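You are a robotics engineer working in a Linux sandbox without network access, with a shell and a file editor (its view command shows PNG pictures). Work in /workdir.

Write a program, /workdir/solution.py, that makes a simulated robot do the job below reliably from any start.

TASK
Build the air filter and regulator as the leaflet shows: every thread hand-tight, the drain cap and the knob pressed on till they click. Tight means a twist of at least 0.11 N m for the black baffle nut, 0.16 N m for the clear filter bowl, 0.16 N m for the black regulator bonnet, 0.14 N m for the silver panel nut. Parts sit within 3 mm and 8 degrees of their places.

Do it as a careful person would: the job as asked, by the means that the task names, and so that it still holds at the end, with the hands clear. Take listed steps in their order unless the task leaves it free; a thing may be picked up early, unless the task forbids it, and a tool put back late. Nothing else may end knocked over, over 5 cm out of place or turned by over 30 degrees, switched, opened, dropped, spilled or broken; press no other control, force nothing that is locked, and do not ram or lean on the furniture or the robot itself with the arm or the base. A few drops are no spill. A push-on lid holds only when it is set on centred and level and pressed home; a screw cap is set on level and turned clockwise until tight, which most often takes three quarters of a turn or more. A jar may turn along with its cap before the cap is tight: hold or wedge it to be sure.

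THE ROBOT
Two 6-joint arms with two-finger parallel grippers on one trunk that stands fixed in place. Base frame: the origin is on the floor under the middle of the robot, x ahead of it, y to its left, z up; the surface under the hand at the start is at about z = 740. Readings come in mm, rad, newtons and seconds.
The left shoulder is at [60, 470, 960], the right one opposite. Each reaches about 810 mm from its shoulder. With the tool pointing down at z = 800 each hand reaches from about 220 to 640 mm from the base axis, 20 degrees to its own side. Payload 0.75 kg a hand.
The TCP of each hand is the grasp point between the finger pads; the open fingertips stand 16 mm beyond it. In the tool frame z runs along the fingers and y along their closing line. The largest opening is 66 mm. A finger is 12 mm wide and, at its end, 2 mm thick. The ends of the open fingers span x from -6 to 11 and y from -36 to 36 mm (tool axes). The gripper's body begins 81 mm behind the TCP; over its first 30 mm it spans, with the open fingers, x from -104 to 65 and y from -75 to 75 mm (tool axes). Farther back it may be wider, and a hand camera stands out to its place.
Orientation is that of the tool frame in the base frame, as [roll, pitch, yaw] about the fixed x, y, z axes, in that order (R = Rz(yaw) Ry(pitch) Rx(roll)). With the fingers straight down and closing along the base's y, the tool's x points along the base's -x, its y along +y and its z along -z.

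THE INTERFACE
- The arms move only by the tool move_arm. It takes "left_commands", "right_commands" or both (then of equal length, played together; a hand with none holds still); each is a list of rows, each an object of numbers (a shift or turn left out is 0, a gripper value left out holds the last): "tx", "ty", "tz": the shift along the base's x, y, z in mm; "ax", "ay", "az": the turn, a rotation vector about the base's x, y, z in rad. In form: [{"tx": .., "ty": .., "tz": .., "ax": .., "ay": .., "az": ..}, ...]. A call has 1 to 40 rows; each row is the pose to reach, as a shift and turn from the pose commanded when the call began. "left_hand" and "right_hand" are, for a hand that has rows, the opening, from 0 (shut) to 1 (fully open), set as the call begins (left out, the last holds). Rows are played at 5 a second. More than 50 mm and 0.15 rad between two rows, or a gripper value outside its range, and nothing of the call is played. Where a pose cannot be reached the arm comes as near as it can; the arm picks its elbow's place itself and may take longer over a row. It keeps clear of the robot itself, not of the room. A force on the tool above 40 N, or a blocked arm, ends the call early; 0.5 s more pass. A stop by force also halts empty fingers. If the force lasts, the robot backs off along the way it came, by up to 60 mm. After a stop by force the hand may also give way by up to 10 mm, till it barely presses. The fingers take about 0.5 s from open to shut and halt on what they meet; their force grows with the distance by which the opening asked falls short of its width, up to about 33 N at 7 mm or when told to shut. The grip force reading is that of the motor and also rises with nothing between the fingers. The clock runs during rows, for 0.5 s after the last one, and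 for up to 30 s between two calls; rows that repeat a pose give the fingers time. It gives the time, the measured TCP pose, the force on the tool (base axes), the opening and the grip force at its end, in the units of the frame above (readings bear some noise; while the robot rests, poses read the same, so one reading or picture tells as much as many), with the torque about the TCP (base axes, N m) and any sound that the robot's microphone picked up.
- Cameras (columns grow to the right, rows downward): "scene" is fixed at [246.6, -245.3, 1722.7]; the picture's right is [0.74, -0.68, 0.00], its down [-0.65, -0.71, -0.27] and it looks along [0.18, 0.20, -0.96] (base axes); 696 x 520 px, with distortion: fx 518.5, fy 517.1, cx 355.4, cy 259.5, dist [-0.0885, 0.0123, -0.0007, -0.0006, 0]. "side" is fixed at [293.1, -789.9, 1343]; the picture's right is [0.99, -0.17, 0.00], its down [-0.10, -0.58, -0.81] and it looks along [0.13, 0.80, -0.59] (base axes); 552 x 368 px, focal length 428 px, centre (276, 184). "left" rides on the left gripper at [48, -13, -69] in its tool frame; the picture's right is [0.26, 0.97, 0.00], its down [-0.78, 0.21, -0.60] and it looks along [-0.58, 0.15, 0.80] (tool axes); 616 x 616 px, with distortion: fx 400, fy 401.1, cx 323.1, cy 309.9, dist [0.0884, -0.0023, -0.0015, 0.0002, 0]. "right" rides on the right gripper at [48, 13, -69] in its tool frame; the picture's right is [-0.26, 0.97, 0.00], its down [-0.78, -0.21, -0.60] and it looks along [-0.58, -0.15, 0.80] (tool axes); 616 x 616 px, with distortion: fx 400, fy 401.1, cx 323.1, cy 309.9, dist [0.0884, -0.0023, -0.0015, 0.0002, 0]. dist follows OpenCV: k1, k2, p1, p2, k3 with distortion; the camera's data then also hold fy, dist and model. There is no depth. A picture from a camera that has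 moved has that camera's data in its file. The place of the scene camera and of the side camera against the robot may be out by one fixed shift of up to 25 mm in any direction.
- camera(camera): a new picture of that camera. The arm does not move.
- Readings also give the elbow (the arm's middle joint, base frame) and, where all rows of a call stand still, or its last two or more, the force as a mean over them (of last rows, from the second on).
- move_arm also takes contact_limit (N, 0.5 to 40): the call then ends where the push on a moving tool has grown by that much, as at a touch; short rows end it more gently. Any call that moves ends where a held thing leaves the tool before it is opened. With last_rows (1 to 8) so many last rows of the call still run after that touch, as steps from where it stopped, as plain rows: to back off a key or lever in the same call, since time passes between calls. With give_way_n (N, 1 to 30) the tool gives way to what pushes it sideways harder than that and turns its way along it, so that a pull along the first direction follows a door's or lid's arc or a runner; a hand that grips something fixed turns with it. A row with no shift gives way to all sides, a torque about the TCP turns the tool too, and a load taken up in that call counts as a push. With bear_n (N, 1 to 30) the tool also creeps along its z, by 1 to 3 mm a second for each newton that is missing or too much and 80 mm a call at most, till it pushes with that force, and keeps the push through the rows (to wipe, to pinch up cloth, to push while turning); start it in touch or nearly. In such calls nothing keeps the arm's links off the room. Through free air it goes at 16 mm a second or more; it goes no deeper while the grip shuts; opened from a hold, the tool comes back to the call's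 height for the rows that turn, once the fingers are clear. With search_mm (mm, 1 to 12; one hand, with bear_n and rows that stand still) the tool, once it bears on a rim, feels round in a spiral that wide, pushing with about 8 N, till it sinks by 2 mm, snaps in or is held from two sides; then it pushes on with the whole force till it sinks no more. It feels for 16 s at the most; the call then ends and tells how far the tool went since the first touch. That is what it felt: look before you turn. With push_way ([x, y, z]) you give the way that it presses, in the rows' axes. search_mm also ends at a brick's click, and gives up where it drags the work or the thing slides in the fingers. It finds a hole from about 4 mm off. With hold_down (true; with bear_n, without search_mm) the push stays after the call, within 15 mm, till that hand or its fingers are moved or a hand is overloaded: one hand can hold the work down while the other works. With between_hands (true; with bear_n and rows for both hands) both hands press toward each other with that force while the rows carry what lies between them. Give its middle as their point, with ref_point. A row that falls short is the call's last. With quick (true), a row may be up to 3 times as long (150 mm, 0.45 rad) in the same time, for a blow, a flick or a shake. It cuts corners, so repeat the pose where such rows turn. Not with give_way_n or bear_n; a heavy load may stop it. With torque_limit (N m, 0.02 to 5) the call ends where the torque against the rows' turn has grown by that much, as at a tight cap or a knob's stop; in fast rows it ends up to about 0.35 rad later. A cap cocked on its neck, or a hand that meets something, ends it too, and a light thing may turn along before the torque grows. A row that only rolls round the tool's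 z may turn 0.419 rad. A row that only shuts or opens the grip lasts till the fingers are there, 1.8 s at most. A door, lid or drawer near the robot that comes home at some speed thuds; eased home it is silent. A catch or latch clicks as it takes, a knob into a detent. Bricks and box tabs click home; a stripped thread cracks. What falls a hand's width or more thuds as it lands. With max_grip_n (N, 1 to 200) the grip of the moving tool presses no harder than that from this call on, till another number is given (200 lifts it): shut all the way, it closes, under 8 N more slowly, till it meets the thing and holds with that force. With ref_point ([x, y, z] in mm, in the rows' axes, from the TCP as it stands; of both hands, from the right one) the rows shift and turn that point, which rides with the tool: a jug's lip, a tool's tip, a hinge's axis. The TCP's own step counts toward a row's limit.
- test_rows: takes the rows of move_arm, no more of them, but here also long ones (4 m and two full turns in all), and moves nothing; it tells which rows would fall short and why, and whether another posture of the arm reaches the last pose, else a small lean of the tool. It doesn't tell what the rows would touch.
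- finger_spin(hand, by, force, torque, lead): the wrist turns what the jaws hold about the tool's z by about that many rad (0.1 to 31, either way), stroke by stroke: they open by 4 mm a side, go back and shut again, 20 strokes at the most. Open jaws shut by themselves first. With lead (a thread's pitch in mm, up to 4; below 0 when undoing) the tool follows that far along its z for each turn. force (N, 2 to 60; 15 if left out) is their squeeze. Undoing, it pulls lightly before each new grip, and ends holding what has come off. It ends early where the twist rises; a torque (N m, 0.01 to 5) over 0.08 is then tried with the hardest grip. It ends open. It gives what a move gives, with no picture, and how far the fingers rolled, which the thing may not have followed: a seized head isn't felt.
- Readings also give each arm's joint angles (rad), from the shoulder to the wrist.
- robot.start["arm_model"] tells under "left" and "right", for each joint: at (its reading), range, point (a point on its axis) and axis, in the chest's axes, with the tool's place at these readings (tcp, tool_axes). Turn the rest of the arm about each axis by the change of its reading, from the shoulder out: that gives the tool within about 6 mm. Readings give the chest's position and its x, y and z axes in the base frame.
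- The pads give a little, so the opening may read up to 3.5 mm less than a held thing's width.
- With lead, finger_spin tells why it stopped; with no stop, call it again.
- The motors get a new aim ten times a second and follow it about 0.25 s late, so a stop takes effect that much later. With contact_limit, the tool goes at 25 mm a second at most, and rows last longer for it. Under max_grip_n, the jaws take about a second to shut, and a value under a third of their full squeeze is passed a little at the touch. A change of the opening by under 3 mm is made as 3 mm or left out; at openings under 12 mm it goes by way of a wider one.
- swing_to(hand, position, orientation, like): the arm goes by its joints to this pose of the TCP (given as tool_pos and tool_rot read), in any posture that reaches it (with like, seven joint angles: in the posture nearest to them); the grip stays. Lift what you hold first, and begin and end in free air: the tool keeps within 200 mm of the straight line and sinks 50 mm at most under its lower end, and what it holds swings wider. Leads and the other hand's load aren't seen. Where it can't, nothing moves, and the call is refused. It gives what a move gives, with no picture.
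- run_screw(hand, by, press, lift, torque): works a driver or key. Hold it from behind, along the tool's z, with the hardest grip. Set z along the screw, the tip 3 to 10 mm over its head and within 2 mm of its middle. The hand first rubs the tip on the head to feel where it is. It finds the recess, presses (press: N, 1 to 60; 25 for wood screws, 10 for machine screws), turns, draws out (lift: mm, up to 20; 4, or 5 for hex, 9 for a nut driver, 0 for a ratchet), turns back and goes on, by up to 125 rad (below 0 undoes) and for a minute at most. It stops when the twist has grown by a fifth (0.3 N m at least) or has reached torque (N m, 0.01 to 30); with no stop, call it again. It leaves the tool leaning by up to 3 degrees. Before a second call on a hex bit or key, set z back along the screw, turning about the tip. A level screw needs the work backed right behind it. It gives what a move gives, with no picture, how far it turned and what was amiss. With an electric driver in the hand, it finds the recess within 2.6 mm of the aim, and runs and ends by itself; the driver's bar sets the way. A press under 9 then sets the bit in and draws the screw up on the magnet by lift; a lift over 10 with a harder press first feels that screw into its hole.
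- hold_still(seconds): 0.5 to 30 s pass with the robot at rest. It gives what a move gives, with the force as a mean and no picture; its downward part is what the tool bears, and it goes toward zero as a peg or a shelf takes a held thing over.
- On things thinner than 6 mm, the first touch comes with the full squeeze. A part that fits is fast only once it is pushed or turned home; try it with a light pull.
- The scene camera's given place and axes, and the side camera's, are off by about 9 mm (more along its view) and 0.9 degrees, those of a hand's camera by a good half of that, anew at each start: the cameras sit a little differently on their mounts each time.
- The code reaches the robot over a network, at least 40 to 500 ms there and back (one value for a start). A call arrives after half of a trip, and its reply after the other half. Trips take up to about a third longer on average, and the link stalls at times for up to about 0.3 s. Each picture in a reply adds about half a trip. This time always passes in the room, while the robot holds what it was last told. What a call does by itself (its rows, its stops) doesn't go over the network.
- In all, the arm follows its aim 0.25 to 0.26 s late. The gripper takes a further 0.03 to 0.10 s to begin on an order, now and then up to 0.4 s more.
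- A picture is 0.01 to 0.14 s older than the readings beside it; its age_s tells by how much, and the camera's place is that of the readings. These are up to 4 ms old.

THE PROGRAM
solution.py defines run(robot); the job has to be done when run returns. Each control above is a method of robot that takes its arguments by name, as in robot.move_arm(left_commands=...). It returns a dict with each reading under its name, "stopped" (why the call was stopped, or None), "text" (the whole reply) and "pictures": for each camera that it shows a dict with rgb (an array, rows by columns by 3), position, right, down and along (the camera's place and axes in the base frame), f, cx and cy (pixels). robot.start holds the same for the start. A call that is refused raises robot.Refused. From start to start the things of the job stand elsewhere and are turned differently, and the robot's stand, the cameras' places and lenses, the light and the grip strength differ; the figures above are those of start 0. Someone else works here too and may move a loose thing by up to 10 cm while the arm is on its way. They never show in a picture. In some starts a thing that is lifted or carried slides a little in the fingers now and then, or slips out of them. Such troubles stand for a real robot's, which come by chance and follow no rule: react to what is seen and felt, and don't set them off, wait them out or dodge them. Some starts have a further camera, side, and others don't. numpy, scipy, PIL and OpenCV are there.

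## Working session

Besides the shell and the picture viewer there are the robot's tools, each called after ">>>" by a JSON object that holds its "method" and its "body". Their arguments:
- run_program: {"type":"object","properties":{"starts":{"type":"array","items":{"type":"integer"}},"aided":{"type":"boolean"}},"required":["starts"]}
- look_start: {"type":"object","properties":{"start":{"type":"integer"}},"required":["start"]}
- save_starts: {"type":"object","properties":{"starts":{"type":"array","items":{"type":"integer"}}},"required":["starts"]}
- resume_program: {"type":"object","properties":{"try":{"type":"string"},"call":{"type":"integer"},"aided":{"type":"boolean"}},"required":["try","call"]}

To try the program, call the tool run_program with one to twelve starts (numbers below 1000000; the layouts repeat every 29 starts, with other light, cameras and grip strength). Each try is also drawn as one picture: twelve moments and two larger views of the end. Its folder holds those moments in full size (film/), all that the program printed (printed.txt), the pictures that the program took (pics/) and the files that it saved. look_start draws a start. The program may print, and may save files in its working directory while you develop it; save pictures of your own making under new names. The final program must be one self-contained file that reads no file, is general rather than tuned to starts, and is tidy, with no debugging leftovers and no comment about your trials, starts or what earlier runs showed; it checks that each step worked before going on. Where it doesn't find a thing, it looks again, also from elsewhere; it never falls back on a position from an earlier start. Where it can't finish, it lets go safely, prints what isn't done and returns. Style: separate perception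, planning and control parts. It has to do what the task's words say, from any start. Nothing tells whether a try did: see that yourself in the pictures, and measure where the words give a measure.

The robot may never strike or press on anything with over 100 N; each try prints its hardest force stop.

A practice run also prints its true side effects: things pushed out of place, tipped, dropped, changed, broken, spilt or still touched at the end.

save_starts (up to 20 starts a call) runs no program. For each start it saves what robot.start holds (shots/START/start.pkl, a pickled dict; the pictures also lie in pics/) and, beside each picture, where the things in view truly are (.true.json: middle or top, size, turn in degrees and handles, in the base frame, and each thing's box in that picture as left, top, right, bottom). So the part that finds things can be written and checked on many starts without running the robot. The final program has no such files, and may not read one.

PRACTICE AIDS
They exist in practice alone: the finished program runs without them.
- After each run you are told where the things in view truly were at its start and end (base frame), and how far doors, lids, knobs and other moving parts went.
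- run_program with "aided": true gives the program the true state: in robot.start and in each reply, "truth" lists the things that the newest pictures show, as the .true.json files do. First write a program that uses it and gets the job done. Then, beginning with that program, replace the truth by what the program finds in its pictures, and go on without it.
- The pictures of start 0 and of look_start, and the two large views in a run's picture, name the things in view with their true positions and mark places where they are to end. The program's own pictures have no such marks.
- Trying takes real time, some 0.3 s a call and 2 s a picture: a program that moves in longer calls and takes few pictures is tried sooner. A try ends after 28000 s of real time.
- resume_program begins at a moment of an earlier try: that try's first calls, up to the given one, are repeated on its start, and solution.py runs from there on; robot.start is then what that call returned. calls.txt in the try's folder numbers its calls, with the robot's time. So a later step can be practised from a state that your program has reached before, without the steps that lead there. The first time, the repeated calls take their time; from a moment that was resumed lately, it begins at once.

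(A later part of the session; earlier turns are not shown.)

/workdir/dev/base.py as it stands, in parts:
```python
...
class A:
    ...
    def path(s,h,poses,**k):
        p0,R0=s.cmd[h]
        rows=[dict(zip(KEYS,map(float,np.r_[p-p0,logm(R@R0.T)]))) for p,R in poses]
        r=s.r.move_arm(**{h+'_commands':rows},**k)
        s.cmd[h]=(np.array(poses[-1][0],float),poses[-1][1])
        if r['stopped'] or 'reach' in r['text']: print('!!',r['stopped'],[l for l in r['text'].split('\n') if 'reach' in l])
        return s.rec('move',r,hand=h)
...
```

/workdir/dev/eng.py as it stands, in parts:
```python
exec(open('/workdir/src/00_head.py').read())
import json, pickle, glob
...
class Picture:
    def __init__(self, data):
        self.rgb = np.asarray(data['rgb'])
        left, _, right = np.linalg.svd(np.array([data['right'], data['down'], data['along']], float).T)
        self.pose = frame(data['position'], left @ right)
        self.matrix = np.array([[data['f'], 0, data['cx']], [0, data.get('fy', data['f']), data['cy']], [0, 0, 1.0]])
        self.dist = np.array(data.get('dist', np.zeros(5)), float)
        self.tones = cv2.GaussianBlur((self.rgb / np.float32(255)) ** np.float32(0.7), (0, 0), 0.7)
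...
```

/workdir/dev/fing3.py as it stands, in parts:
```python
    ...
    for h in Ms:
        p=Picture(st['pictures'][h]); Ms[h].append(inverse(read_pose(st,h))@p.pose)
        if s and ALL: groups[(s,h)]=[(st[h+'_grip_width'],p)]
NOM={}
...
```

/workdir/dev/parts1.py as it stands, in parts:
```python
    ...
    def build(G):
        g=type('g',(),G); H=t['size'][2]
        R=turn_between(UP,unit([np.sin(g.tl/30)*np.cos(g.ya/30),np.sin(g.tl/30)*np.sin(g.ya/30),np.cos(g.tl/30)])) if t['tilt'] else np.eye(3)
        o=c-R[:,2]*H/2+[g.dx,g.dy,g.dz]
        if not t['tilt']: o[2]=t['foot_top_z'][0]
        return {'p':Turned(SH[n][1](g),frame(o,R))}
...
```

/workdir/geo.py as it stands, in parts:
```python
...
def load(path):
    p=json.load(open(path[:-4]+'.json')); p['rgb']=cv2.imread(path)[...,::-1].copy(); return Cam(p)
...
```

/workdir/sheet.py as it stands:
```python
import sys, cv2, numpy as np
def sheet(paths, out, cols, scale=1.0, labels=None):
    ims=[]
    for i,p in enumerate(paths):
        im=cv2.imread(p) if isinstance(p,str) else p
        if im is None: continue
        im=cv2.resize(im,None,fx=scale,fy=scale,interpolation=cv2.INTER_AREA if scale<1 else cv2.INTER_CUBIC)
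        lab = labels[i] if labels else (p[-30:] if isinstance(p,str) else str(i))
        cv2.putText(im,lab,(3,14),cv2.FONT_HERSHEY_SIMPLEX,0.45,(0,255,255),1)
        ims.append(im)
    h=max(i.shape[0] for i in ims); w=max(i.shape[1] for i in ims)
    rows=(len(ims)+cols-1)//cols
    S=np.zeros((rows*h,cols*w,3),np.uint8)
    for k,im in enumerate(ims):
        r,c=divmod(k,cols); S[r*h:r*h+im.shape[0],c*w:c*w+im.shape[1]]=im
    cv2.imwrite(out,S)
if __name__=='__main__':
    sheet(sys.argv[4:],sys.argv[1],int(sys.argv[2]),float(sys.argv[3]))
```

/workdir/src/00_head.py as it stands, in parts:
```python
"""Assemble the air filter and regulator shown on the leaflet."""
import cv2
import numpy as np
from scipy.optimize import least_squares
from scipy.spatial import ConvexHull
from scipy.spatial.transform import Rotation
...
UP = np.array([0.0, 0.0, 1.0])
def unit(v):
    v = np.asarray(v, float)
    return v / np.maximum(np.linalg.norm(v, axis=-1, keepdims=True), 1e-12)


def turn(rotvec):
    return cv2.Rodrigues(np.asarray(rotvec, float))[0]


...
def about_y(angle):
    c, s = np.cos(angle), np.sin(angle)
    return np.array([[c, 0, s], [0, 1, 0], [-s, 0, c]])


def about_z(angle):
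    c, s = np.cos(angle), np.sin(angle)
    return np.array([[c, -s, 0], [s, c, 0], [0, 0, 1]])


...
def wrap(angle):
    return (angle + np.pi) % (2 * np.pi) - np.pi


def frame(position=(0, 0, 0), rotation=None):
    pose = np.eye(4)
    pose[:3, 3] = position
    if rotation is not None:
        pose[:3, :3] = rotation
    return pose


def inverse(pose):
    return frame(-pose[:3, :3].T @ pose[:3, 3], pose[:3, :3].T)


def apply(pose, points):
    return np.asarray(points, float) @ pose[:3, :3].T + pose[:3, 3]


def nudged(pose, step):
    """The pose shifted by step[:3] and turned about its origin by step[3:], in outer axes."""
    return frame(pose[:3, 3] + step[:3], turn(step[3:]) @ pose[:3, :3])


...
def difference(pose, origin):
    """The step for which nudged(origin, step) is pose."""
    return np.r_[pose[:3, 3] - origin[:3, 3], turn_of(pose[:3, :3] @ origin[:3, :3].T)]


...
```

View /workdir/v/a.png

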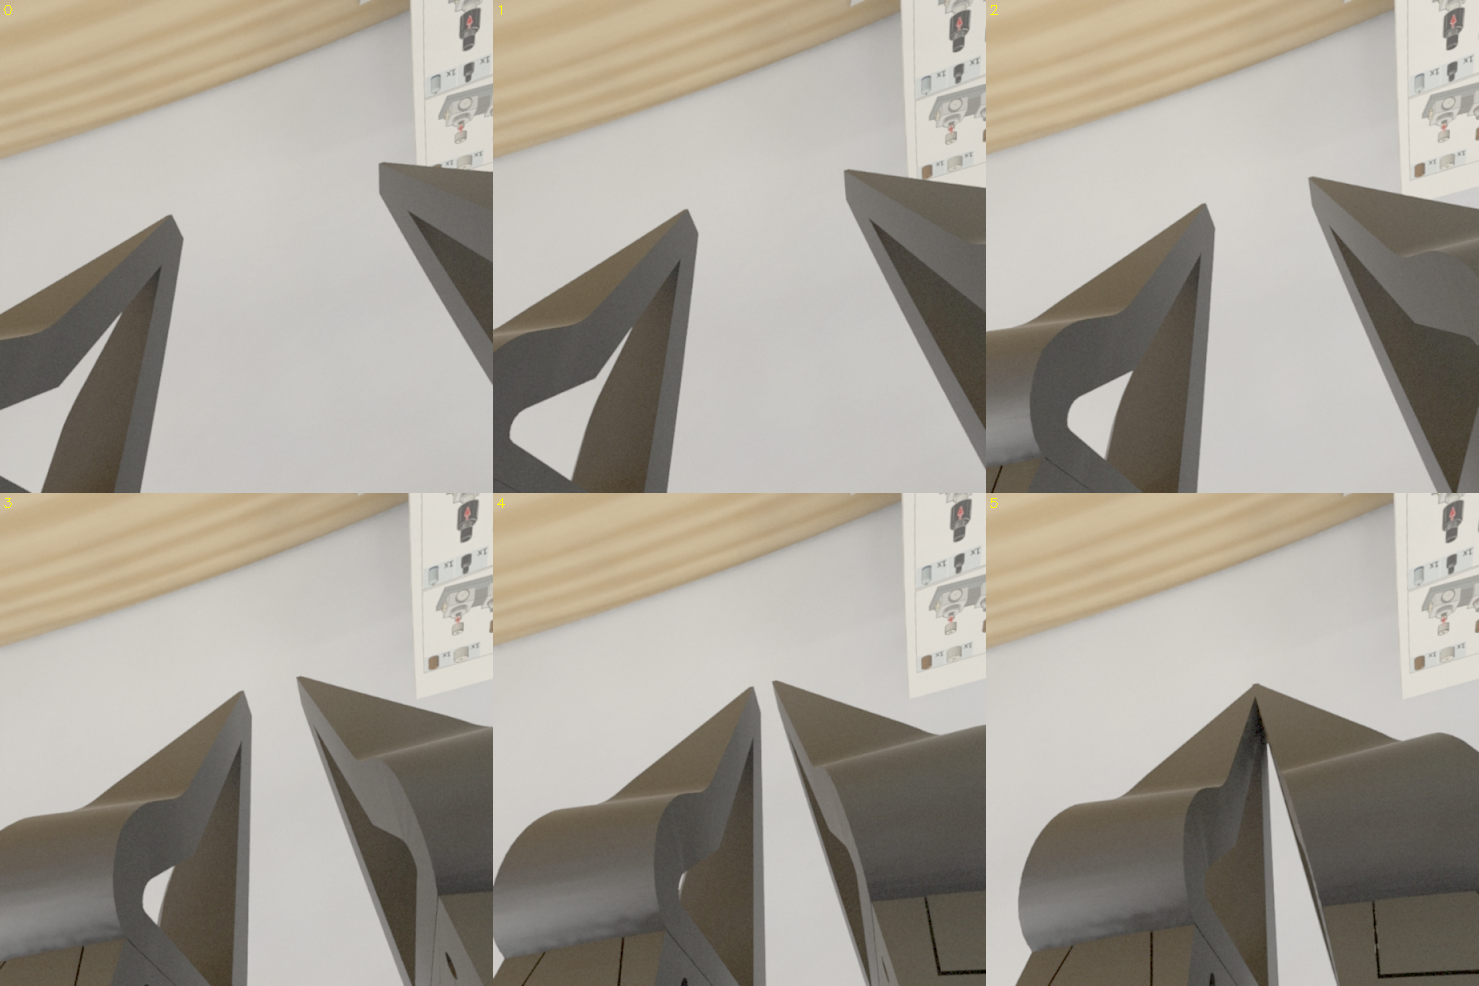

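```bash
cd /workdir
cat > src/10_robot.py <<'E'


# =====================================================================================
# The robot's arms
# =====================================================================================

HANDS = ("left", "right")
UPPER_ARM, FOREARM, WRIST_TO_TCP, ELBOW_BEND = 305.85, 300.0, 199.75, 0.196
SHOULDER = {"left": np.array([60.0, 470.0, 960.0]), "right": np.array([60.0, -470.0, 960.0])}
SENSE = {"left": -1.0, "right": 1.0}
JOINT_RANGE = np.array([[-2.9, -1.6, 0.5, -2.8, -1.7, -2.8], [2.9, 1.15, 2.85, 2.8, 2.1, 2.8]])
FULL_OPENING = 66.0


def joint_steps(hand, joints):
    """The frame of each joint in that of the joint before it, and last the tool's."""
    waist, shoulder, elbow, forearm, wrist, roll = joints
    sense = SENSE[hand]
    return [frame(SHOULDER[hand], about_z(sense * waist)),
            frame(rotation=about_y(shoulder + ELBOW_BEND)),
            frame((0, 0, UPPER_ARM), about_y(elbow - ELBOW_BEND)),
            frame((0, 0, FOREARM), about_z(sense * forearm)),
            frame(rotation=about_y(wrist)),
            frame(rotation=about_z(sense * roll)),
            frame((0, 0, WRIST_TO_TCP))]


def joint_frames(hand, joints):
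    return list(accumulate(joint_steps(hand, joints), np.matmul))


def tool_at(hand, joints):
    return joint_frames(hand, joints)[-1]


def joints_for(hand, tool, near=None):
    """The joint angles for a tool pose, nearest to the given ones. None if it is too far."""
    wrist = tool[:3, 3] - tool[:3, 2] * WRIST_TO_TCP - SHOULDER[hand]
    cosine = (wrist @ wrist - UPPER_ARM ** 2 - FOREARM ** 2) / (2 * UPPER_ARM * FOREARM)
    if abs(cosine) > 1:
        return None
    bend = np.arccos(cosine)
    heading = np.arctan2(wrist[1], wrist[0])
    lean = (np.arctan2(np.hypot(wrist[0], wrist[1]), wrist[2])
            - np.arctan2(FOREARM * np.sin(bend), UPPER_ARM + FOREARM * cosine))
    rest = (about_z(heading) @ about_y(lean + bend)).T @ tool[:3, :3]
    sense = SENSE[hand]
    joints = np.array([sense * heading, lean - ELBOW_BEND, bend + ELBOW_BEND,
                       sense * np.arctan2(rest[1, 2], rest[0, 2]),
                       np.arccos(np.clip(rest[2, 2], -1, 1)),
                       sense * np.arctan2(rest[2, 1], -rest[2, 0])])
    flipped = wrap(joints * [1, 1, 1, 1, -1, 1] + [0, 0, 0, np.pi, 0, np.pi])
    near = np.zeros(6) if near is None else near
    return min(joints, flipped, key=lambda q: np.abs(q - near)[3:].sum())


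def tool_axes(heading, tilt):
    """The tool pointing down, then tilted toward the heading, with its closing line level."""
    return about_z(heading) @ about_y(np.pi - tilt)


def read_pose(reply, hand):
    rotation = Rotation.from_euler("xyz", reply[hand + "_tool_rot"]).as_matrix()
    return frame(reply[hand + "_tool_pos"], rotation)


def read_joints(reply, hand):
    return np.delete(np.asarray(reply[hand + "_joint angles"], float), 2)
E
cat > src/20_shapes.py <<'E'


# =====================================================================================
# Perception: shapes. Each gives the edges that an eye could see, and says what it hides.
# An outline is an array [n, 3, 3] of point, direction along the edge and way out.
# =====================================================================================

def moved_outline(pose, outline):
    outline = outline @ pose[:3, :3].T
    outline[:, 0] += pose[:3, 3]
    return outline


def line_outline(start, end, outward, gap):
    start, end = np.asarray(start, float), np.asarray(end, float)
    count = int(np.clip(np.linalg.norm(end - start) / gap, 2, 24))
    outline = np.empty((count, 3, 3))
    outline[:, 0] = start + np.outer((np.arange(count) + 0.5) / count, end - start)
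    outline[:, 1] = (end - start) / np.linalg.norm(end - start)
    outline[:, 2] = outward
    return outline


class Turned:
    """A solid of revolution. The profile runs up its outside, in rows of radius, height
    and whether an edge shows there."""

    def __init__(self, profile, pose=None):
        profile = np.array(profile, float)
        self.profile, self.shows = profile[:, :2], profile[:, 2] > 0
        self.pose = np.eye(4) if pose is None else pose
        self.slopes = np.diff(self.profile, axis=0)
        self.normals = unit(self.slopes[:, ::-1] * [1, -1])

    def outline(self, eye, gap):
        eye = apply(inverse(self.pose), eye)
        pieces = []
        for i in np.flatnonzero(self.shows):
            radius, height = self.profile[i]
            out = unit(self.normals[max(i - 1, 0):i + 1].sum(0))
            angles = np.linspace(0, 2 * np.pi, int(np.clip(6.3 * radius / gap, 10, 48)), False)
            ring = np.c_[np.cos(angles), np.sin(angles), 0 * angles]
            pieces.append(np.stack([ring * radius + UP * height, ring[:, [1, 0, 2]] * [-1, 1, 0],
                                    ring * out[0] + UP * out[1]], 1))
        for (radius, height), (wider, higher), out in zip(self.profile, self.slopes, self.normals):
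            if higher < 1.5:
                continue
            cosine = (radius + (eye[2] - height) * wider / higher) / np.hypot(eye[0], eye[1])
            for side in (1, -1) if abs(cosine) < 1 else ():
                way = about_z(np.arctan2(eye[1], eye[0]) + side * np.arccos(cosine))[:, 0]
                start = way * radius + UP * height
                pieces.append(line_outline(start, start + way * wider + UP * higher,
                                           way * out[0] + UP * out[1], gap))
        return moved_outline(self.pose, np.vstack(pieces))

    def crossings(self, points, eye):
        """How far toward the eye (0 to 1) each point's ray meets each band of the profile."""
        back = inverse(self.pose)
        points = apply(back, points)
        rays = apply(back, eye) - points
        (x, y, z), (dx, dy, dz) = points.T[:, :, None], rays.T[:, :, None]
        radius, height = self.profile[:-1].T
        wider, higher = self.slopes.T
        with np.errstate(all="ignore"):
            flat = (height - z) / dz
            across = (np.hypot(x + flat * dx, y + flat * dy) - radius) / wider
            found = [np.where((higher == 0) & (across >= 0) & (across <= 1), flat, -1)]
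            slope = wider / higher
            here = radius + slope * (z - height)
            a = dx * dx + dy * dy - (slope * dz) ** 2
            b = x * dx + y * dy - here * slope * dz
            root = np.sqrt(b * b - a * (x * x + y * y - here * here))
            for share in ((-b - root) / a, (-b + root) / a):
                up = (z + share * dz - height) / higher
                found.append(np.where((up >= 0) & (up <= 1), share, -1))
        return np.max(found, axis=0)

    def hides(self, points, eye):
        return (self.crossings(points, eye) > 0).any(1)


class Block:
    """A box that stands on its bottom face, with its other edges rounded."""

    def __init__(self, low, high, rounding=0.0):
        self.low, self.high = np.array(low, float), np.array(high, float)
        self.rounding = rounding

    def outline(self, eye, gap):
        low, high = self.low + self.rounding, self.high - self.rounding
        pieces = []
        for axis, first, second in product(range(3), (-1, 1), (-1, 1)):
            along = np.eye(3)[axis]
            faces = np.eye(3)[[(axis + 1) % 3, (axis + 2) % 3]] * [[first], [second]]
            corner = faces.sum(0)
            start = np.where(corner > 0, high, low)
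            view = (eye - start) * (1 - along)
            facing = faces @ view - self.rounding
            if corner[2] < 0:
                out = corner * [1, 1, 0]
                start[2] = self.low[2]
            elif facing[0] * facing[1] < 0:
                out = np.cross(along, view)
                out = unit(out * np.sign(out @ corner) + view * self.rounding / np.linalg.norm(view))
            elif self.rounding == 0:
                out = unit(corner)
            else:
                continue
            start = start + out * self.rounding
            pieces.append(line_outline(start, start + along * (high - low), out + UP * 0.01, gap))
        return np.vstack(pieces)

    def hides(self, points, eye):
        inset = 0.4 * self.rounding
        with np.errstate(all="ignore"):
            a = (self.low + inset * np.array([1, 1, 0]) - points) / (eye - points)
            b = (self.high - inset - points) / (eye - points)
        return np.maximum(np.minimum(a, b).max(1), 0) < np.minimum(np.maximum(a, b).min(1), 1)


class Hull:
    """A convex solid, of which only the listed edges (start, end, way out) are looked for."""

    def __init__(self, corners, edges=()):
        self.corners, self.edges = np.asarray(corners, float), edges
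        self.faces = np.unique(ConvexHull(self.corners).equations.round(6), axis=0)

    def outline(self, eye, gap):
        return np.vstack([np.empty((0, 3, 3))] + [line_outline(*edge, gap) for edge in self.edges])

    def hides(self, points, eye, margin=0.6):
        outside = points @ self.faces[:, :3].T + self.faces[:, 3] - margin
        leaving = (eye - points) @ self.faces[:, :3].T
        with np.errstate(all="ignore"):
            share = -outside / leaving
        return (np.where(leaving < 0, share, 0).max(1, initial=0)
                < np.where(leaving > 0, share, 1).min(1, initial=1))


FINGER_BLADE = [(7.2, 0, 17), (7.2, 1.7, 17), (-2.55, 0, 16.8), (-2.55, 1.7, 16.8), (18, 26, -38),
                (18, 5, -38), (-33, 8, -66), (-33, 30, -66), (10, 8, -66)]
FINGER_KNUCKLE = [(15, 4, -28), (15, 24, -28), (24, 4, -34), (24, 27, -34), (29, 4, -45),
                  (29, 28, -45), (27, 5, -62), (27, 30, -62), (0, 5, -62), (0, 30, -62)]
FINGER_EDGES = [((7.2, 0, 17), (-2.55, -0.1, 16.8)), ((-2.55, -0.1, 16.8), (-18.5, 4.33, -26.6)),
                ((7.2, 1.7, 17), (11.85, 12.25, -6.6))]


@lru_cache(maxsize=64)
def finger_shapes(opening):
    """Both fingers in the tool frame."""
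    shapes = []
    for side in (1, -1):
        blade, knuckle, edges = ((np.array(corners) + [0, opening / 2, 0]) * [1, side, 1]
                                 for corners in (FINGER_BLADE, FINGER_KNUCKLE, FINGER_EDGES))
        shapes += [Hull(blade, [(start, end, np.zeros(3)) for start, end in edges]), Hull(knuckle)]
    return shapes
E
cat > src/30_belief.py <<'E'


# =====================================================================================
# Perception: what is believed about the arms, their cameras and the things of the job.
# All are links of one tree whose small errors share a Gaussian; each sighting narrows it.
# =====================================================================================

def cross_matrix(v):
    return np.array([[0, -v[2], v[1]], [v[2], 0, -v[0]], [-v[1], v[0], 0]])


class Belief:
    def __init__(self):
        self.links = []
        self.covariance = np.zeros((0, 0))

    def enter(self, link):
        self.links.append(link)
        self.covariance = np.pad(self.covariance, (0, 6))
        return slice(len(self.covariance) - 6, len(self.covariance))

    def relation(self, viewer, link):
        """How the errors move a link as seen from another, in that one's axes."""
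        pose = link.pose
        jacobian = link.jacobian(pose[:3, 3]) - viewer.jacobian(pose[:3, 3])
        return np.kron(np.eye(2), viewer.pose[:3, :3].T) @ jacobian

    def doubt(self, viewer, link):
        jacobian = self.relation(viewer, link)
        return jacobian @ self.covariance @ jacobian.T

    def absorb(self, viewer, link, sighting):
        total = np.zeros(len(self.covariance))
        for _ in range(3):
            jacobian = self.relation(viewer, link)
            shared = self.covariance @ jacobian.T
            gain = shared @ np.linalg.inv(np.eye(6) + sighting.information @ jacobian @ shared)
            miss = difference(sighting.pose, link.seen_from(viewer)) + jacobian @ total
            step = gain @ (sighting.information @ miss + sighting.pull) - total
            for other in self.links:
                other.correct(step[other.slot])
            total += step
        self.covariance -= gain @ sighting.information @ shared.T
        self.covariance = (self.covariance + self.covariance.T) / 2


class Link:
    """A frame at an offset from its parent, give or take a spread in its own axes."""

    def __init__(self, belief, parent=None, offset=None, spread=0.0, shapes=()):
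        self.belief, self.shapes = belief, shapes
        self.slot = belief.enter(self)
        self.put(parent, np.eye(4) if offset is None else offset, spread)

    def put(self, parent, offset, spread):
        """Forgets what was known of this link and begins anew."""
        self.parent, self.offset, self.correction = parent, offset, np.eye(4)
        self.fade(0.0, spread)

    def fade(self, kept, spread):
        """Keeps a share of the present error and draws the rest anew."""
        covariance = self.belief.covariance
        covariance[self.slot] *= kept
        covariance[:, self.slot] *= kept
        self.loosen(np.sqrt(1 - kept ** 2) * np.asarray(spread))
        self.correction = nudged(np.eye(4), kept * difference(self.correction, np.eye(4)))

    def loosen(self, spread):
        self.belief.covariance[self.slot, self.slot] += np.eye(6) * np.square(spread)

    def hang_on(self, parent):
        """Goes over to another parent, staying where it is and as sure of it as before."""
        pose, covariance = self.pose, self.belief.covariance
        rows = (np.kron(np.eye(2), pose[:3, :3].T)
                @ (self.jacobian(pose[:3, 3]) - parent.jacobian(pose[:3, 3])))
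        covariance[self.slot] = rows @ covariance
        covariance[:, self.slot] = covariance @ rows.T
        self.parent, self.offset, self.correction = parent, inverse(parent.pose) @ pose, np.eye(4)

    def correct(self, step):
        self.correction = self.correction @ frame(step[:3], turn(step[3:]))

    @property
    def pose(self):
        own = self.offset @ self.correction
        return own if self.parent is None else self.parent.pose @ own

    def seen_from(self, viewer):
        return inverse(viewer.pose) @ self.pose

    def jacobian(self, point):
        """How the errors shift and turn a point that rides on this link."""
        jacobian = np.zeros((6, len(self.belief.covariance)))
        link = self
        while link is not None:
            pose = link.pose
            axes = pose[:3, :3]
            jacobian[:, link.slot] = np.block([[axes, cross_matrix(pose[:3, 3] - point) @ axes],
                                               [np.zeros((3, 3)), axes]])
            link = link.parent
        return jacobian


class HandModel:
    """Where a hand and its camera truly are, given what the motors read."""

    JOINT_SPREADS = [(5, 5, 4, 0.004, 0.004, 0.035), (0, 0, 0, 0.003, 0.035, 0),
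                     (0, 0.5, 1, 0.003, 0.035, 0.003), (0.5, 0.5, 1, 0.003, 0, 0.035),
                     (0, 0, 0, 0.003, 0.035, 0), (0, 0, 0, 0.003, 0, 0.035),
                     (3, 3, 3, 0.01, 0.01, 0)]
    DRIFT = np.repeat([0.5, 0.002], 3)
    JITTER = np.repeat([0.25, 0.001], 3)
    MOUNT_SPREAD = np.repeat([4.0, 0.008], 3)

    def __init__(self, belief, hand, start):
        self.hand, self.joints = hand, []
        for spread in self.JOINT_SPREADS:
            self.joints.append(Link(belief, self.joints[-1] if self.joints else None, None, spread))
        self.drift = Link(belief, self.joints[-1], None, self.DRIFT)
        self.tool = Link(belief, self.drift, None, self.JITTER)
        self.read = read_pose(start, hand)
        mount = inverse(self.read) @ Picture(start["pictures"][hand]).given_pose
        self.camera = Link(belief, self.tool, mount, self.MOUNT_SPREAD)
        self.follow(start)

    def follow(self, reply):
        read = read_pose(reply, self.hand)
        moved = np.linalg.norm(difference(read, self.read) * np.repeat([1, 200], 3))
        if moved > 0:
            self.drift.fade(np.exp(-moved / 150), self.DRIFT)
            self.tool.fade(0.0, self.JITTER)
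        self.read, self.angles = read, read_joints(reply, self.hand)
        for link, step in zip(self.joints, joint_steps(self.hand, self.angles)):
            link.offset = step
        self.drift.offset = inverse(tool_at(self.hand, self.angles)) @ read
        self.opening = float(reply[self.hand + "_grip_width"])
        self.tool.shapes = finger_shapes(round(self.opening, 1))

    def truly_at(self, angles):
        steps = joint_steps(self.hand, angles)
        chain = [step @ link.correction for step, link in zip(steps, self.joints)]
        return reduce(np.matmul, chain) @ self.drift.correction

    def angles_for(self, tool, near):
        """The joint readings at which the tool truly has this pose. None if it is too far."""
        read = tool @ inverse(self.truly_at(near)) @ tool_at(self.hand, near)
        for _ in range(4):
            near = joints_for(self.hand, read, near)
            if near is None:
                return None
            read = read @ inverse(self.truly_at(near)) @ tool
        return near
E
cat > src/25_picture.py <<'E'


# =====================================================================================
# Perception: pictures, and fitting a shape's edges to them (poses in the camera's frame)
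# =====================================================================================

class Picture:
    def __init__(self, data):
        self.rgb = np.asarray(data["rgb"])
        axes = np.array([data["right"], data["down"], data["along"]], float).T
        self.given_pose = frame(data["position"], Rotation.from_matrix(axes).as_matrix())
        self.focal = np.array([data["f"], data.get("fy", data["f"])], float)
        self.centre = np.array([data["cx"], data["cy"]], float)
        self.distortion = np.array(data.get("dist", np.zeros(5)), float)
        self.tones = cv2.GaussianBlur((self.rgb / np.float32(255)) ** np.float32(0.7), (0, 0), 0.7)
        self.edge_maps = {}

    def project(self, points):
        depth = np.maximum(points[..., 2], 1e-3)
        x, y = points[..., 0] / depth, points[..., 1] / depth
        k1, k2, p1, p2, k3 = self.distortion
        r2 = np.minimum(x * x + y * y, 3.0)
        gain = 1 + r2 * (k1 + r2 * (k2 + r2 * k3))
        u = x * gain + 2 * p1 * x * y + p2 * (r2 + 2 * x * x)
        v = y * gain + p1 * (r2 + 2 * y * y) + 2 * p2 * x * y
        return np.stack([u, v], -1) * self.focal + self.centre

    def rays(self, pixels):
        flat = (np.asarray(pixels, float).reshape(-1, 1, 2) - self.centre) / self.focal
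        flat = cv2.undistortPoints(flat, np.eye(3), self.distortion).reshape(-1, 2)
        return unit(np.c_[flat, np.ones(len(flat))])

    def contains(self, pixels, border=4):
        size = np.array(self.rgb.shape[1::-1])
        return ((pixels > border) & (pixels < size - 1 - border)).all(-1)

    def tones_at(self, pixels):
        pixels = pixels.astype(np.float32)
        return cv2.remap(self.tones, pixels[..., 0], pixels[..., 1], cv2.INTER_LINEAR,
                         borderMode=cv2.BORDER_REPLICATE)

    def edge_map(self, blur):
        """For eight directions: how much each pixel's neighbourhood is like an edge across it."""
        if 0 not in self.edge_maps:
            gx = cv2.Sobel(self.tones, cv2.CV_32F, 1, 0, scale=1 / 8)
            gy = cv2.Sobel(self.tones, cv2.CV_32F, 0, 1, scale=1 / 8)
            xx, yy, xy = (gx * gx).sum(2), (gy * gy).sum(2), (gx * gy).sum(2)
            size = np.sqrt(xx + yy) + 1e-6
            ridge = (size / cv2.dilate(size, np.ones((3, 3), np.uint8))) ** 2
            strength = np.clip(size / 0.025 - 0.2, 0, 1) * ridge
            angles = np.arange(8) * np.pi / 4
            self.edge_maps[0] = [
                strength * (0.5 + (float(np.cos(a)) * (xx - yy) / 2 + float(np.sin(a)) * xy) / size ** 2) ** 4
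                for a in angles]
        if blur not in self.edge_maps:
            window = np.ones((2 * (blur // 2) + 1,) * 2, np.uint8)
            self.edge_maps[blur] = np.array([
                cv2.GaussianBlur(cv2.dilate(layer, window), (0, 0), 0.6 * blur)
                for layer in self.edge_maps[0]])
        return self.edge_maps[blur]

    def edge_likeness(self, pixels, normals, blur):
        layers = self.edge_map(blur)
        layer = np.rint(np.arctan2(normals[..., 1], normals[..., 0]) * 8 / np.pi).astype(int) % 8
        u = np.clip(np.rint(pixels[..., 0]).astype(int), 0, layers.shape[2] - 1)
        v = np.clip(np.rint(pixels[..., 1]).astype(int), 0, layers.shape[1] - 1)
        return layers[layer, v, u]

    def nearest_edges(self, pixels, normals, reach):
        """For each pixel, the offset along its normal to a near, clear edge, and how clear it is."""
        offsets = np.arange(-reach - 1, reach + 1.01, 0.5)
        line = pixels[:, None] + offsets[:, None] * normals[:, None]
        aside = 1.2 * normals[:, None, ::-1] * [-1, 1]
        tones = sum(self.tones_at(line + k * aside) for k in (-1, 0, 1)) / 3
        slope, offsets = np.linalg.norm(tones[:, 2:] - tones[:, :-2], axis=2), offsets[2:-2]
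        before, here, after = slope[:, :-2], slope[:, 1:-1], slope[:, 2:]
        clearness = np.where((here > before) & (here >= after) & (here > 0.01), here / 0.06, 0)
        merit = np.minimum(clearness, 0.9 + 0.1 * clearness) * np.exp(-1.4 * (offsets / reach) ** 2)
        best = np.arange(len(pixels)), merit.argmax(1)
        bend = np.minimum(before[best] - 2 * here[best] + after[best], -1e-9)
        refined = offsets[best[1]] + np.clip(0.25 * (before[best] - after[best]) / bend, -0.5, 0.5)
        return refined, np.minimum(clearness[best], 1)


@dataclass
class Sighting:
    """A fitted pose, with what the picture alone says about it."""
    pose: np.ndarray
    information: np.ndarray
    pull: np.ndarray
    samples: int
    support: float
    surprise: float

    @property
    def merit(self):
        return self.support - 0.004 * self.surprise


class EdgeFit:
    """Fits a body to a picture. The blockers are pairs of a shape and its pose."""

    SAMPLE_GAP = 5.0
    FEWEST_SAMPLES = 14

    def __init__(self, picture, shapes, blockers=(), hides_itself=True):
        self.picture, self.shapes, self.hides_itself = picture, shapes, hides_itself
        self.blockers = [(shape, inverse(pose)) for shape, pose in blockers]

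    def blocked(self, points):
        blocked = ~self.picture.contains(self.picture.project(points)) | (points[:, 2] < 20)
        for shape, back in self.blockers:
            blocked[~blocked] = shape.hides(apply(back, points[~blocked]), back[:3, 3])
        return blocked

    def outline(self, pose):
        """The visible edges, in the body's own frame."""
        eye = inverse(pose)[:3, 3]
        gap = self.SAMPLE_GAP * np.linalg.norm(eye) / self.picture.focal[0]
        outline = np.vstack([shape.outline(eye, gap) for shape in self.shapes])
        outline = outline[~self.blocked(apply(pose, outline[:, 0]))]
        for shape in self.shapes if self.hides_itself else ():
            outline = outline[~shape.hides(outline[:, 0] + 0.25 * outline[:, 2], eye)]
        return outline

    def linearised(self, outline, pose):
        """The samples' pixels and normals, and how a step of the pose moves the pixels."""
        points, along, _ = moved_outline(pose, outline).transpose(1, 0, 2)
        pixels = self.picture.project(points)
        by_shift = (self.picture.project(points[:, None] + 0.01 * np.eye(3)) - pixels[:, None]) / 0.01
        by_turn = np.cross((points - pose[:3, 3])[:, :, None], by_shift, axis=1)
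        normals = unit(np.einsum("nkp,nk->np", by_shift, along))[:, ::-1] * [-1, 1]
        return pixels, normals, np.concatenate([by_shift, by_turn], 1)

    def guesses(self, outline, pose, root):
        """A few promising poses, from ever narrower clouds drawn within the doubt."""
        pixels, normals, motion = self.linearised(outline[::len(outline) // 160 + 1], pose)
        motion = np.einsum("nkp,kj->jnp", motion, root)
        across = (motion * normals).sum(2)
        sway = across @ across.T / len(pixels)
        reaches = np.sqrt(np.maximum(np.linalg.eigvalsh(sway), 0))
        blurs = [blur for blur in (6, 3, 1) if blur < reaches[-1] * 1.5]
        if not blurs:
            return []
        random = np.random.default_rng(0)
        count = int(np.clip(60 * np.prod(np.maximum(1.5 * reaches / blurs[0], 1)), 300, 8000))
        cloud = 1.3 * random.normal(size=(count, 6))
        for blur in blurs + [1]:
            shifts = (cloud @ motion.reshape(6, -1)).reshape(len(cloud), -1, 2)
            merit = (self.picture.edge_likeness(pixels + shifts, normals, blur).mean(1)
                     - 0.004 * np.square(cloud).sum(1))
            order, leaders = np.argsort(-merit)[:400], []
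            while len(order) and len(leaders) < 12:
                leaders.append(cloud[order[0]])
                apart = cloud[order] - leaders[-1]
                order = order[((apart @ sway) * apart).sum(1) > (1.5 * blur) ** 2]
            scatter = np.linalg.cholesky(np.linalg.inv(np.eye(6) * 2 + sway / (0.6 * blur) ** 2))
            cloud = np.vstack([leaders, np.repeat(leaders, 70, 0)
                               + random.normal(size=(70 * len(leaders), 6)) @ scatter.T])
        return [nudged(pose, root @ leader) for leader in leaders[:3]]

    def refine(self, pose, expected, root):
        for reach in (4, 4, 3, 3, 2, 2):
            if reach != 3:
                outline = self.outline(pose)
            if len(outline) < self.FEWEST_SAMPLES:
                return None
            pixels, normals, motion = self.linearised(outline, pose)
            offsets, clearness = self.picture.nearest_edges(pixels, normals, reach)
            rows = np.einsum("nkp,np->nk", motion, normals)
            swell = np.sign((outline[:, 2] @ pose[:3, :3].T * rows[:, :3]).sum(1))
            rows = np.c_[rows, swell]
            weights = clearness / (1 + (4 * offsets / reach) ** 2) / (1.0 + len(rows) / 200)
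            normal = rows.T @ (rows * weights[:, None]) + np.diag([0] * 6 + [1 / 0.25 ** 2])
            right = rows.T @ (weights * offsets)
            information = normal[:6, :6] - np.outer(normal[6, :6], normal[6, :6]) / normal[6, 6]
            pull = right[:6] - normal[6, :6] * right[6] / normal[6, 6]
            away = difference(pose, expected)
            whitened = np.linalg.solve(np.eye(6) + root.T @ information @ root,
                                       root.T @ (pull + information @ away))
            step = root @ whitened - away
            pose = nudged(pose, step)
        support = np.mean(np.minimum(2.5 * clearness, 1) * np.exp(-(offsets / 1.2) ** 2))
        return Sighting(pose, information, pull - information @ step, len(outline),
                        float(support), float(whitened @ whitened))

    def best(self, expected, doubt):
        """The best fit near the expected pose, or None where too little of the body shows."""
        values, vectors = np.linalg.eigh(doubt)
        root = vectors * np.sqrt(np.maximum(values, 0))
        outline = self.outline(expected)
        if len(outline) < self.FEWEST_SAMPLES:
            return None
        starts = [expected] + self.guesses(outline, expected, root)
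        fits = [self.refine(start, expected, root) for start in starts]
        return max(filter(None, fits), key=lambda fit: fit.merit, default=None)
E
python3 - <<'E'
s=open('/workdir/src/00_head.py').read()
s=s.replace('''import cv2
import numpy as np
from scipy.optimize import least_squares
''','''from dataclasses import dataclass
from functools import lru_cache, reduce
from itertools import accumulate, product

import cv2
import numpy as np
''')
open('/workdir/src/00_head.py','w').write(s)
E
cp src/00_head.py dev/old_head.py; sed -i "s#/workdir/src/00_head.py#/workdir/dev/old_head.py#" dev/eng.py; echo "from scipy.optimize import least_squares" >> dev/old_head.py
cat > lib.py <<'E'
import glob as _g, json, pickle, glob, time, sys, os
for _f in sorted(_g.glob('/workdir/src/*.py')): exec(compile(open(_f).read(),_f,'exec'))
sys.path.insert(0,'/workdir')
from sheet import sheet
np.set_printoptions(suppress=True,linewidth=200,precision=2)
def truth(s):
    th={}
    for f in glob.glob(f'/workdir/shots/{s}/pics/*.true.json'):
        for t in json.load(open(f))['things']: th[t['name']]=t
    return th
def start(s): return pickle.load(open(f'/workdir/shots/{s}/start.pkl','rb'))
def draw(pic,uv,k=1,col=(0,255,255),box=None,gamma=0.7,im=None):
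    if box is None: box=(0,0,pic.rgb.shape[1],pic.rgb.shape[0])
    if im is None:
        a=np.pad(pic.rgb,((400,400),(400,400),(0,0)))[box[1]+400:box[3]+400,box[0]+400:box[2]+400,::-1]
        im=cv2.resize((255*(a/255.)**gamma).astype('u1'),None,fx=k,fy=k,interpolation=cv2.INTER_CUBIC)
    for u,v in np.asarray(uv).reshape(-1,2):
        if abs(u)<5000 and abs(v)<5000: cv2.circle(im,(int(round(((u-box[0]+.5)*k-.5)*16)),int(round(((v-box[1]+.5)*k-.5)*16))),10 if k<2 else 16,col,-1,cv2.LINE_AA,4)
    return im
E
cat > /tmp/t.py <<'E'
from lib import *
ims=[]
for s in range(0,40):
    st=start(s); B=Belief(); out=[]
    for h in HANDS:
        m=HandModel(B,h,st); p=Picture(st['pictures'][h]); t=time.time()
        f=EdgeFit(p,m.tool.shapes,hides_itself=False); r=f.best(m.tool.seen_from(m.camera),B.doubt(m.camera,m.tool))
        B.absorb(m.camera,m.tool,r)
        out.append('%.2f %4.1f %s %.2fs'%(r.support,r.surprise,m.camera.correction[:3,3].round(1),time.time()-t))
        if r.support<.85: ims.append(draw(p,p.project(apply(r.pose,f.outline(r.pose)[:,0]))))
    print(s,out)
print(np.sqrt(np.diag(B.doubt(m.camera,m.tool))).round(4))
if ims: sheet(ims[:12],'v/a.png',4,.7)
E
PYTHONPATH=/workdir python3 /tmp/t.py
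```

```text
Traceback (most recent call last):
  File "/tmp/t.py", line 1, in <module>
    from lib import *
  File "/workdir/lib.py", line 2, in <module>
    for _f in sorted(_g.glob('/workdir/src/*.py')): exec(compile(open(_f).read(),_f,'exec'))
                                                    ~~~~^^^^^^^^^^^^^^^^^^^^^^^^^^^^^^^^^^^^
  File "/workdir/src/00_head.py", line 6, in <module>
    import cv2
ModuleNotFoundError: No module named 'cv2'
```

```bash
cd /workdir && python3 - < /tmp/t.py
```

```text
0 ['0.96  1.0 [-0.9  1.6  1.2] 0.12s', '0.90  6.3 [-4.5  1.1 -8.3] 0.09s']
1 ['0.91  8.1 [ 1.9 -3.8 -8.1] 0.09s', '0.94  5.0 [ 1.6  5.  -5.3] 0.09s']
2 ['0.90  5.4 [8.2 1.2 0.2] 0.09s', '0.68  3.2 [-3.4 -1.4  4.8] 0.08s']
3 ['0.94  6.7 [-0.7 -5.9  4.9] 0.08s', '0.93  6.9 [ 3.2  0.9 -9.5] 0.08s']
4 ['0.98  8.8 [-7.8 -3.8  6.9] 0.08s', '0.97  3.0 [ 1.   0.3 -6.5] 0.08s']
5 ['0.91  2.2 [-1.1  2.9  4.9] 0.08s', '0.94  5.4 [ 3.7 -1.2  8.1] 0.08s']
6 ['0.95  1.5 [3.7 2.8 0.1] 0.08s', '0.99  2.3 [-2.1 -3.7 -3.4] 0.08s']
7 ['0.85  5.5 [-2.6  0.6 -6.8] 0.08s', '0.95  2.1 [ 1.4 -0.2 -4.7] 0.08s']
8 ['0.99  3.1 [-3.7  2.9 -2.8] 0.08s', '0.98  7.1 [ 7.9  1.5 -6.3] 0.09s']
9 ['0.94  1.5 [ 0.3 -3.2 -2.8] 0.09s', '0.96  2.2 [ 1.2  3.2 -2.7] 0.09s']
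10 ['0.72 12.6 [-0.1 -5.6  9.4] 0.09s', '0.90  2.5 [-1.1  2.6  4.3] 0.09s']
11 ['0.86  0.5 [ 0.5  0.2 -0.9] 0.08s', '0.93  1.2 [ 3.3 -0.1 -0.2] 0.09s']
12 ['0.96  2.9 [-4.5 -3.4  0.4] 0.08s', '0.95  2.7 [-3.5 -1.6 -0. ] 0.08s']
13 ['0.81  3.5 [ 2.6 -0.3  3.6] 0.08s', '0.92 17.1 [ -2.5  -0.3 -15.9] 0.08s']
14 ['0.95  2.1 [-0.3  1.1  1. ] 0.08s', '0.92  3.6 [ 5.1 -1.5  0.3] 0.08s']
15 ['0.94  5.9 [-6.  -3.3  5.4] 0.08s', '0.98  6.3 [ 6.5  4.8 -5.5] 0.08s']
16 ['0.99  4.1 [-2.9  1.  -6.5] 0.09s', '0.83  6.4 [-0.2  1.9  8.5] 0.08s']
17 ['0.94  4.6 [-0.4  1.9  4.2] 0.09s', '0.95  3.8 [-3.9 -2.1  2. ] 0.08s']
18 ['0.93  1.7 [-0.4 -2.6  0.4] 0.08s', '0.59 14.0 [6.4 7.9 3.7] 0.09s']
19 ['0.93  5.0 [-1.3 -1.   7.7] 0.08s', '0.96  2.5 [ 2.   3.2 -4.5] 0.09s']
20 ['0.94  2.1 [ 2.8 -1.9 -2.8] 0.08s', '0.97  1.5 [ 1.   0.4 -0.2] 0.08s']
21 ['0.95  1.0 [ 1.6  0.7 -3.2] 0.08s', '0.95  6.5 [ 2.9  5.8 -7.5] 0.08s']
22 ['0.97  2.5 [1.  0.7 4.9] 0.08s', '0.96  2.9 [-4.4  0.6  1.9] 0.08s']
23 ['0.95  5.4 [-5.8  0.4  2.4] 0.08s', '0.94  9.8 [-2.3  4.7  6.2] 0.09s']
24 ['0.94  9.1 [ 1.2  1.6 -9. ] 0.09s', '0.96  2.4 [3.7 3.6 0.5] 0.09s']
25 ['0.95  6.0 [-1.1  1.8  6.7] 0.09s', '0.97  3.8 [4.2 4.7 3.7] 0.09s']
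26 ['0.65 16.7 [ 5.6  0.1 14.3] 0.09s', '0.94  3.8 [-0.6 -2.5  4.8] 0.09s']
27 ['0.72  8.0 [ -2.7  -2.2 -10. ] 0.09s', '0.97  3.3 [-1.   1.6  6.8] 0.09s']
28 ['0.95  2.5 [-4.9 -0.6 -2.8] 0.09s', '0.97  2.5 [ 2.2 -2.2 -2.2] 0.09s']
29 ['0.96  3.0 [-2.4 -3.9 -4.3] 0.09s', '0.92  3.2 [-0.8 -2.2 -5.5] 0.09s']
30 ['0.94  1.3 [-1.1  0.3  2. ] 0.09s', '0.95  3.9 [-3.7  4.5 -2.2] 0.09s']
31 ['0.93  1.0 [ 3.1 -1.   1.1] 0.08s', '0.97  0.8 [-0.6  2.2  0.8] 0.08s']
32 ['0.96  5.2 [ 1.8 -0.   6.9] 0.09s', '0.95  6.2 [ 1.2 -1.7  7.5] 0.09s']
33 ['0.94  5.7 [-4.2  3.1  7. ] 0.08s', '0.95  2.7 [ 0.  -3.8 -2.6] 0.08s']
34 ['0.91  3.4 [-2.1 -2.6  4.7] 0.08s', '0.97  3.5 [-2.5  1.3  3.1] 0.08s']
35 ['0.94  0.5 [-1.4  0.1  1.9] 0.08s', '0.97  4.8 [5.1 0.7 4.3] 0.08s']
36 ['0.95  2.0 [-0.3 -5.   1. ] 0.09s', '0.97  2.5 [ 3.9 -3.2  1.7] 0.08s']
37 ['0.99  3.6 [ 3.   4.7 -4. ] 0.08s', '0.98  3.5 [ 4.9  3.3 -1.3] 0.08s']
38 ['0.95  6.1 [-0.5  4.4  8.5] 0.09s', '0.92  1.4 [-2.9 -2.5 -0.1] 0.08s']
39 ['0.99  1.4 [-2.2  0.3  4. ] 0.08s', '0.75  7.8 [-2.6  6.7  0.8] 0.09s']
[0.08 0.09 0.16 0.   0.   0.  ]
```

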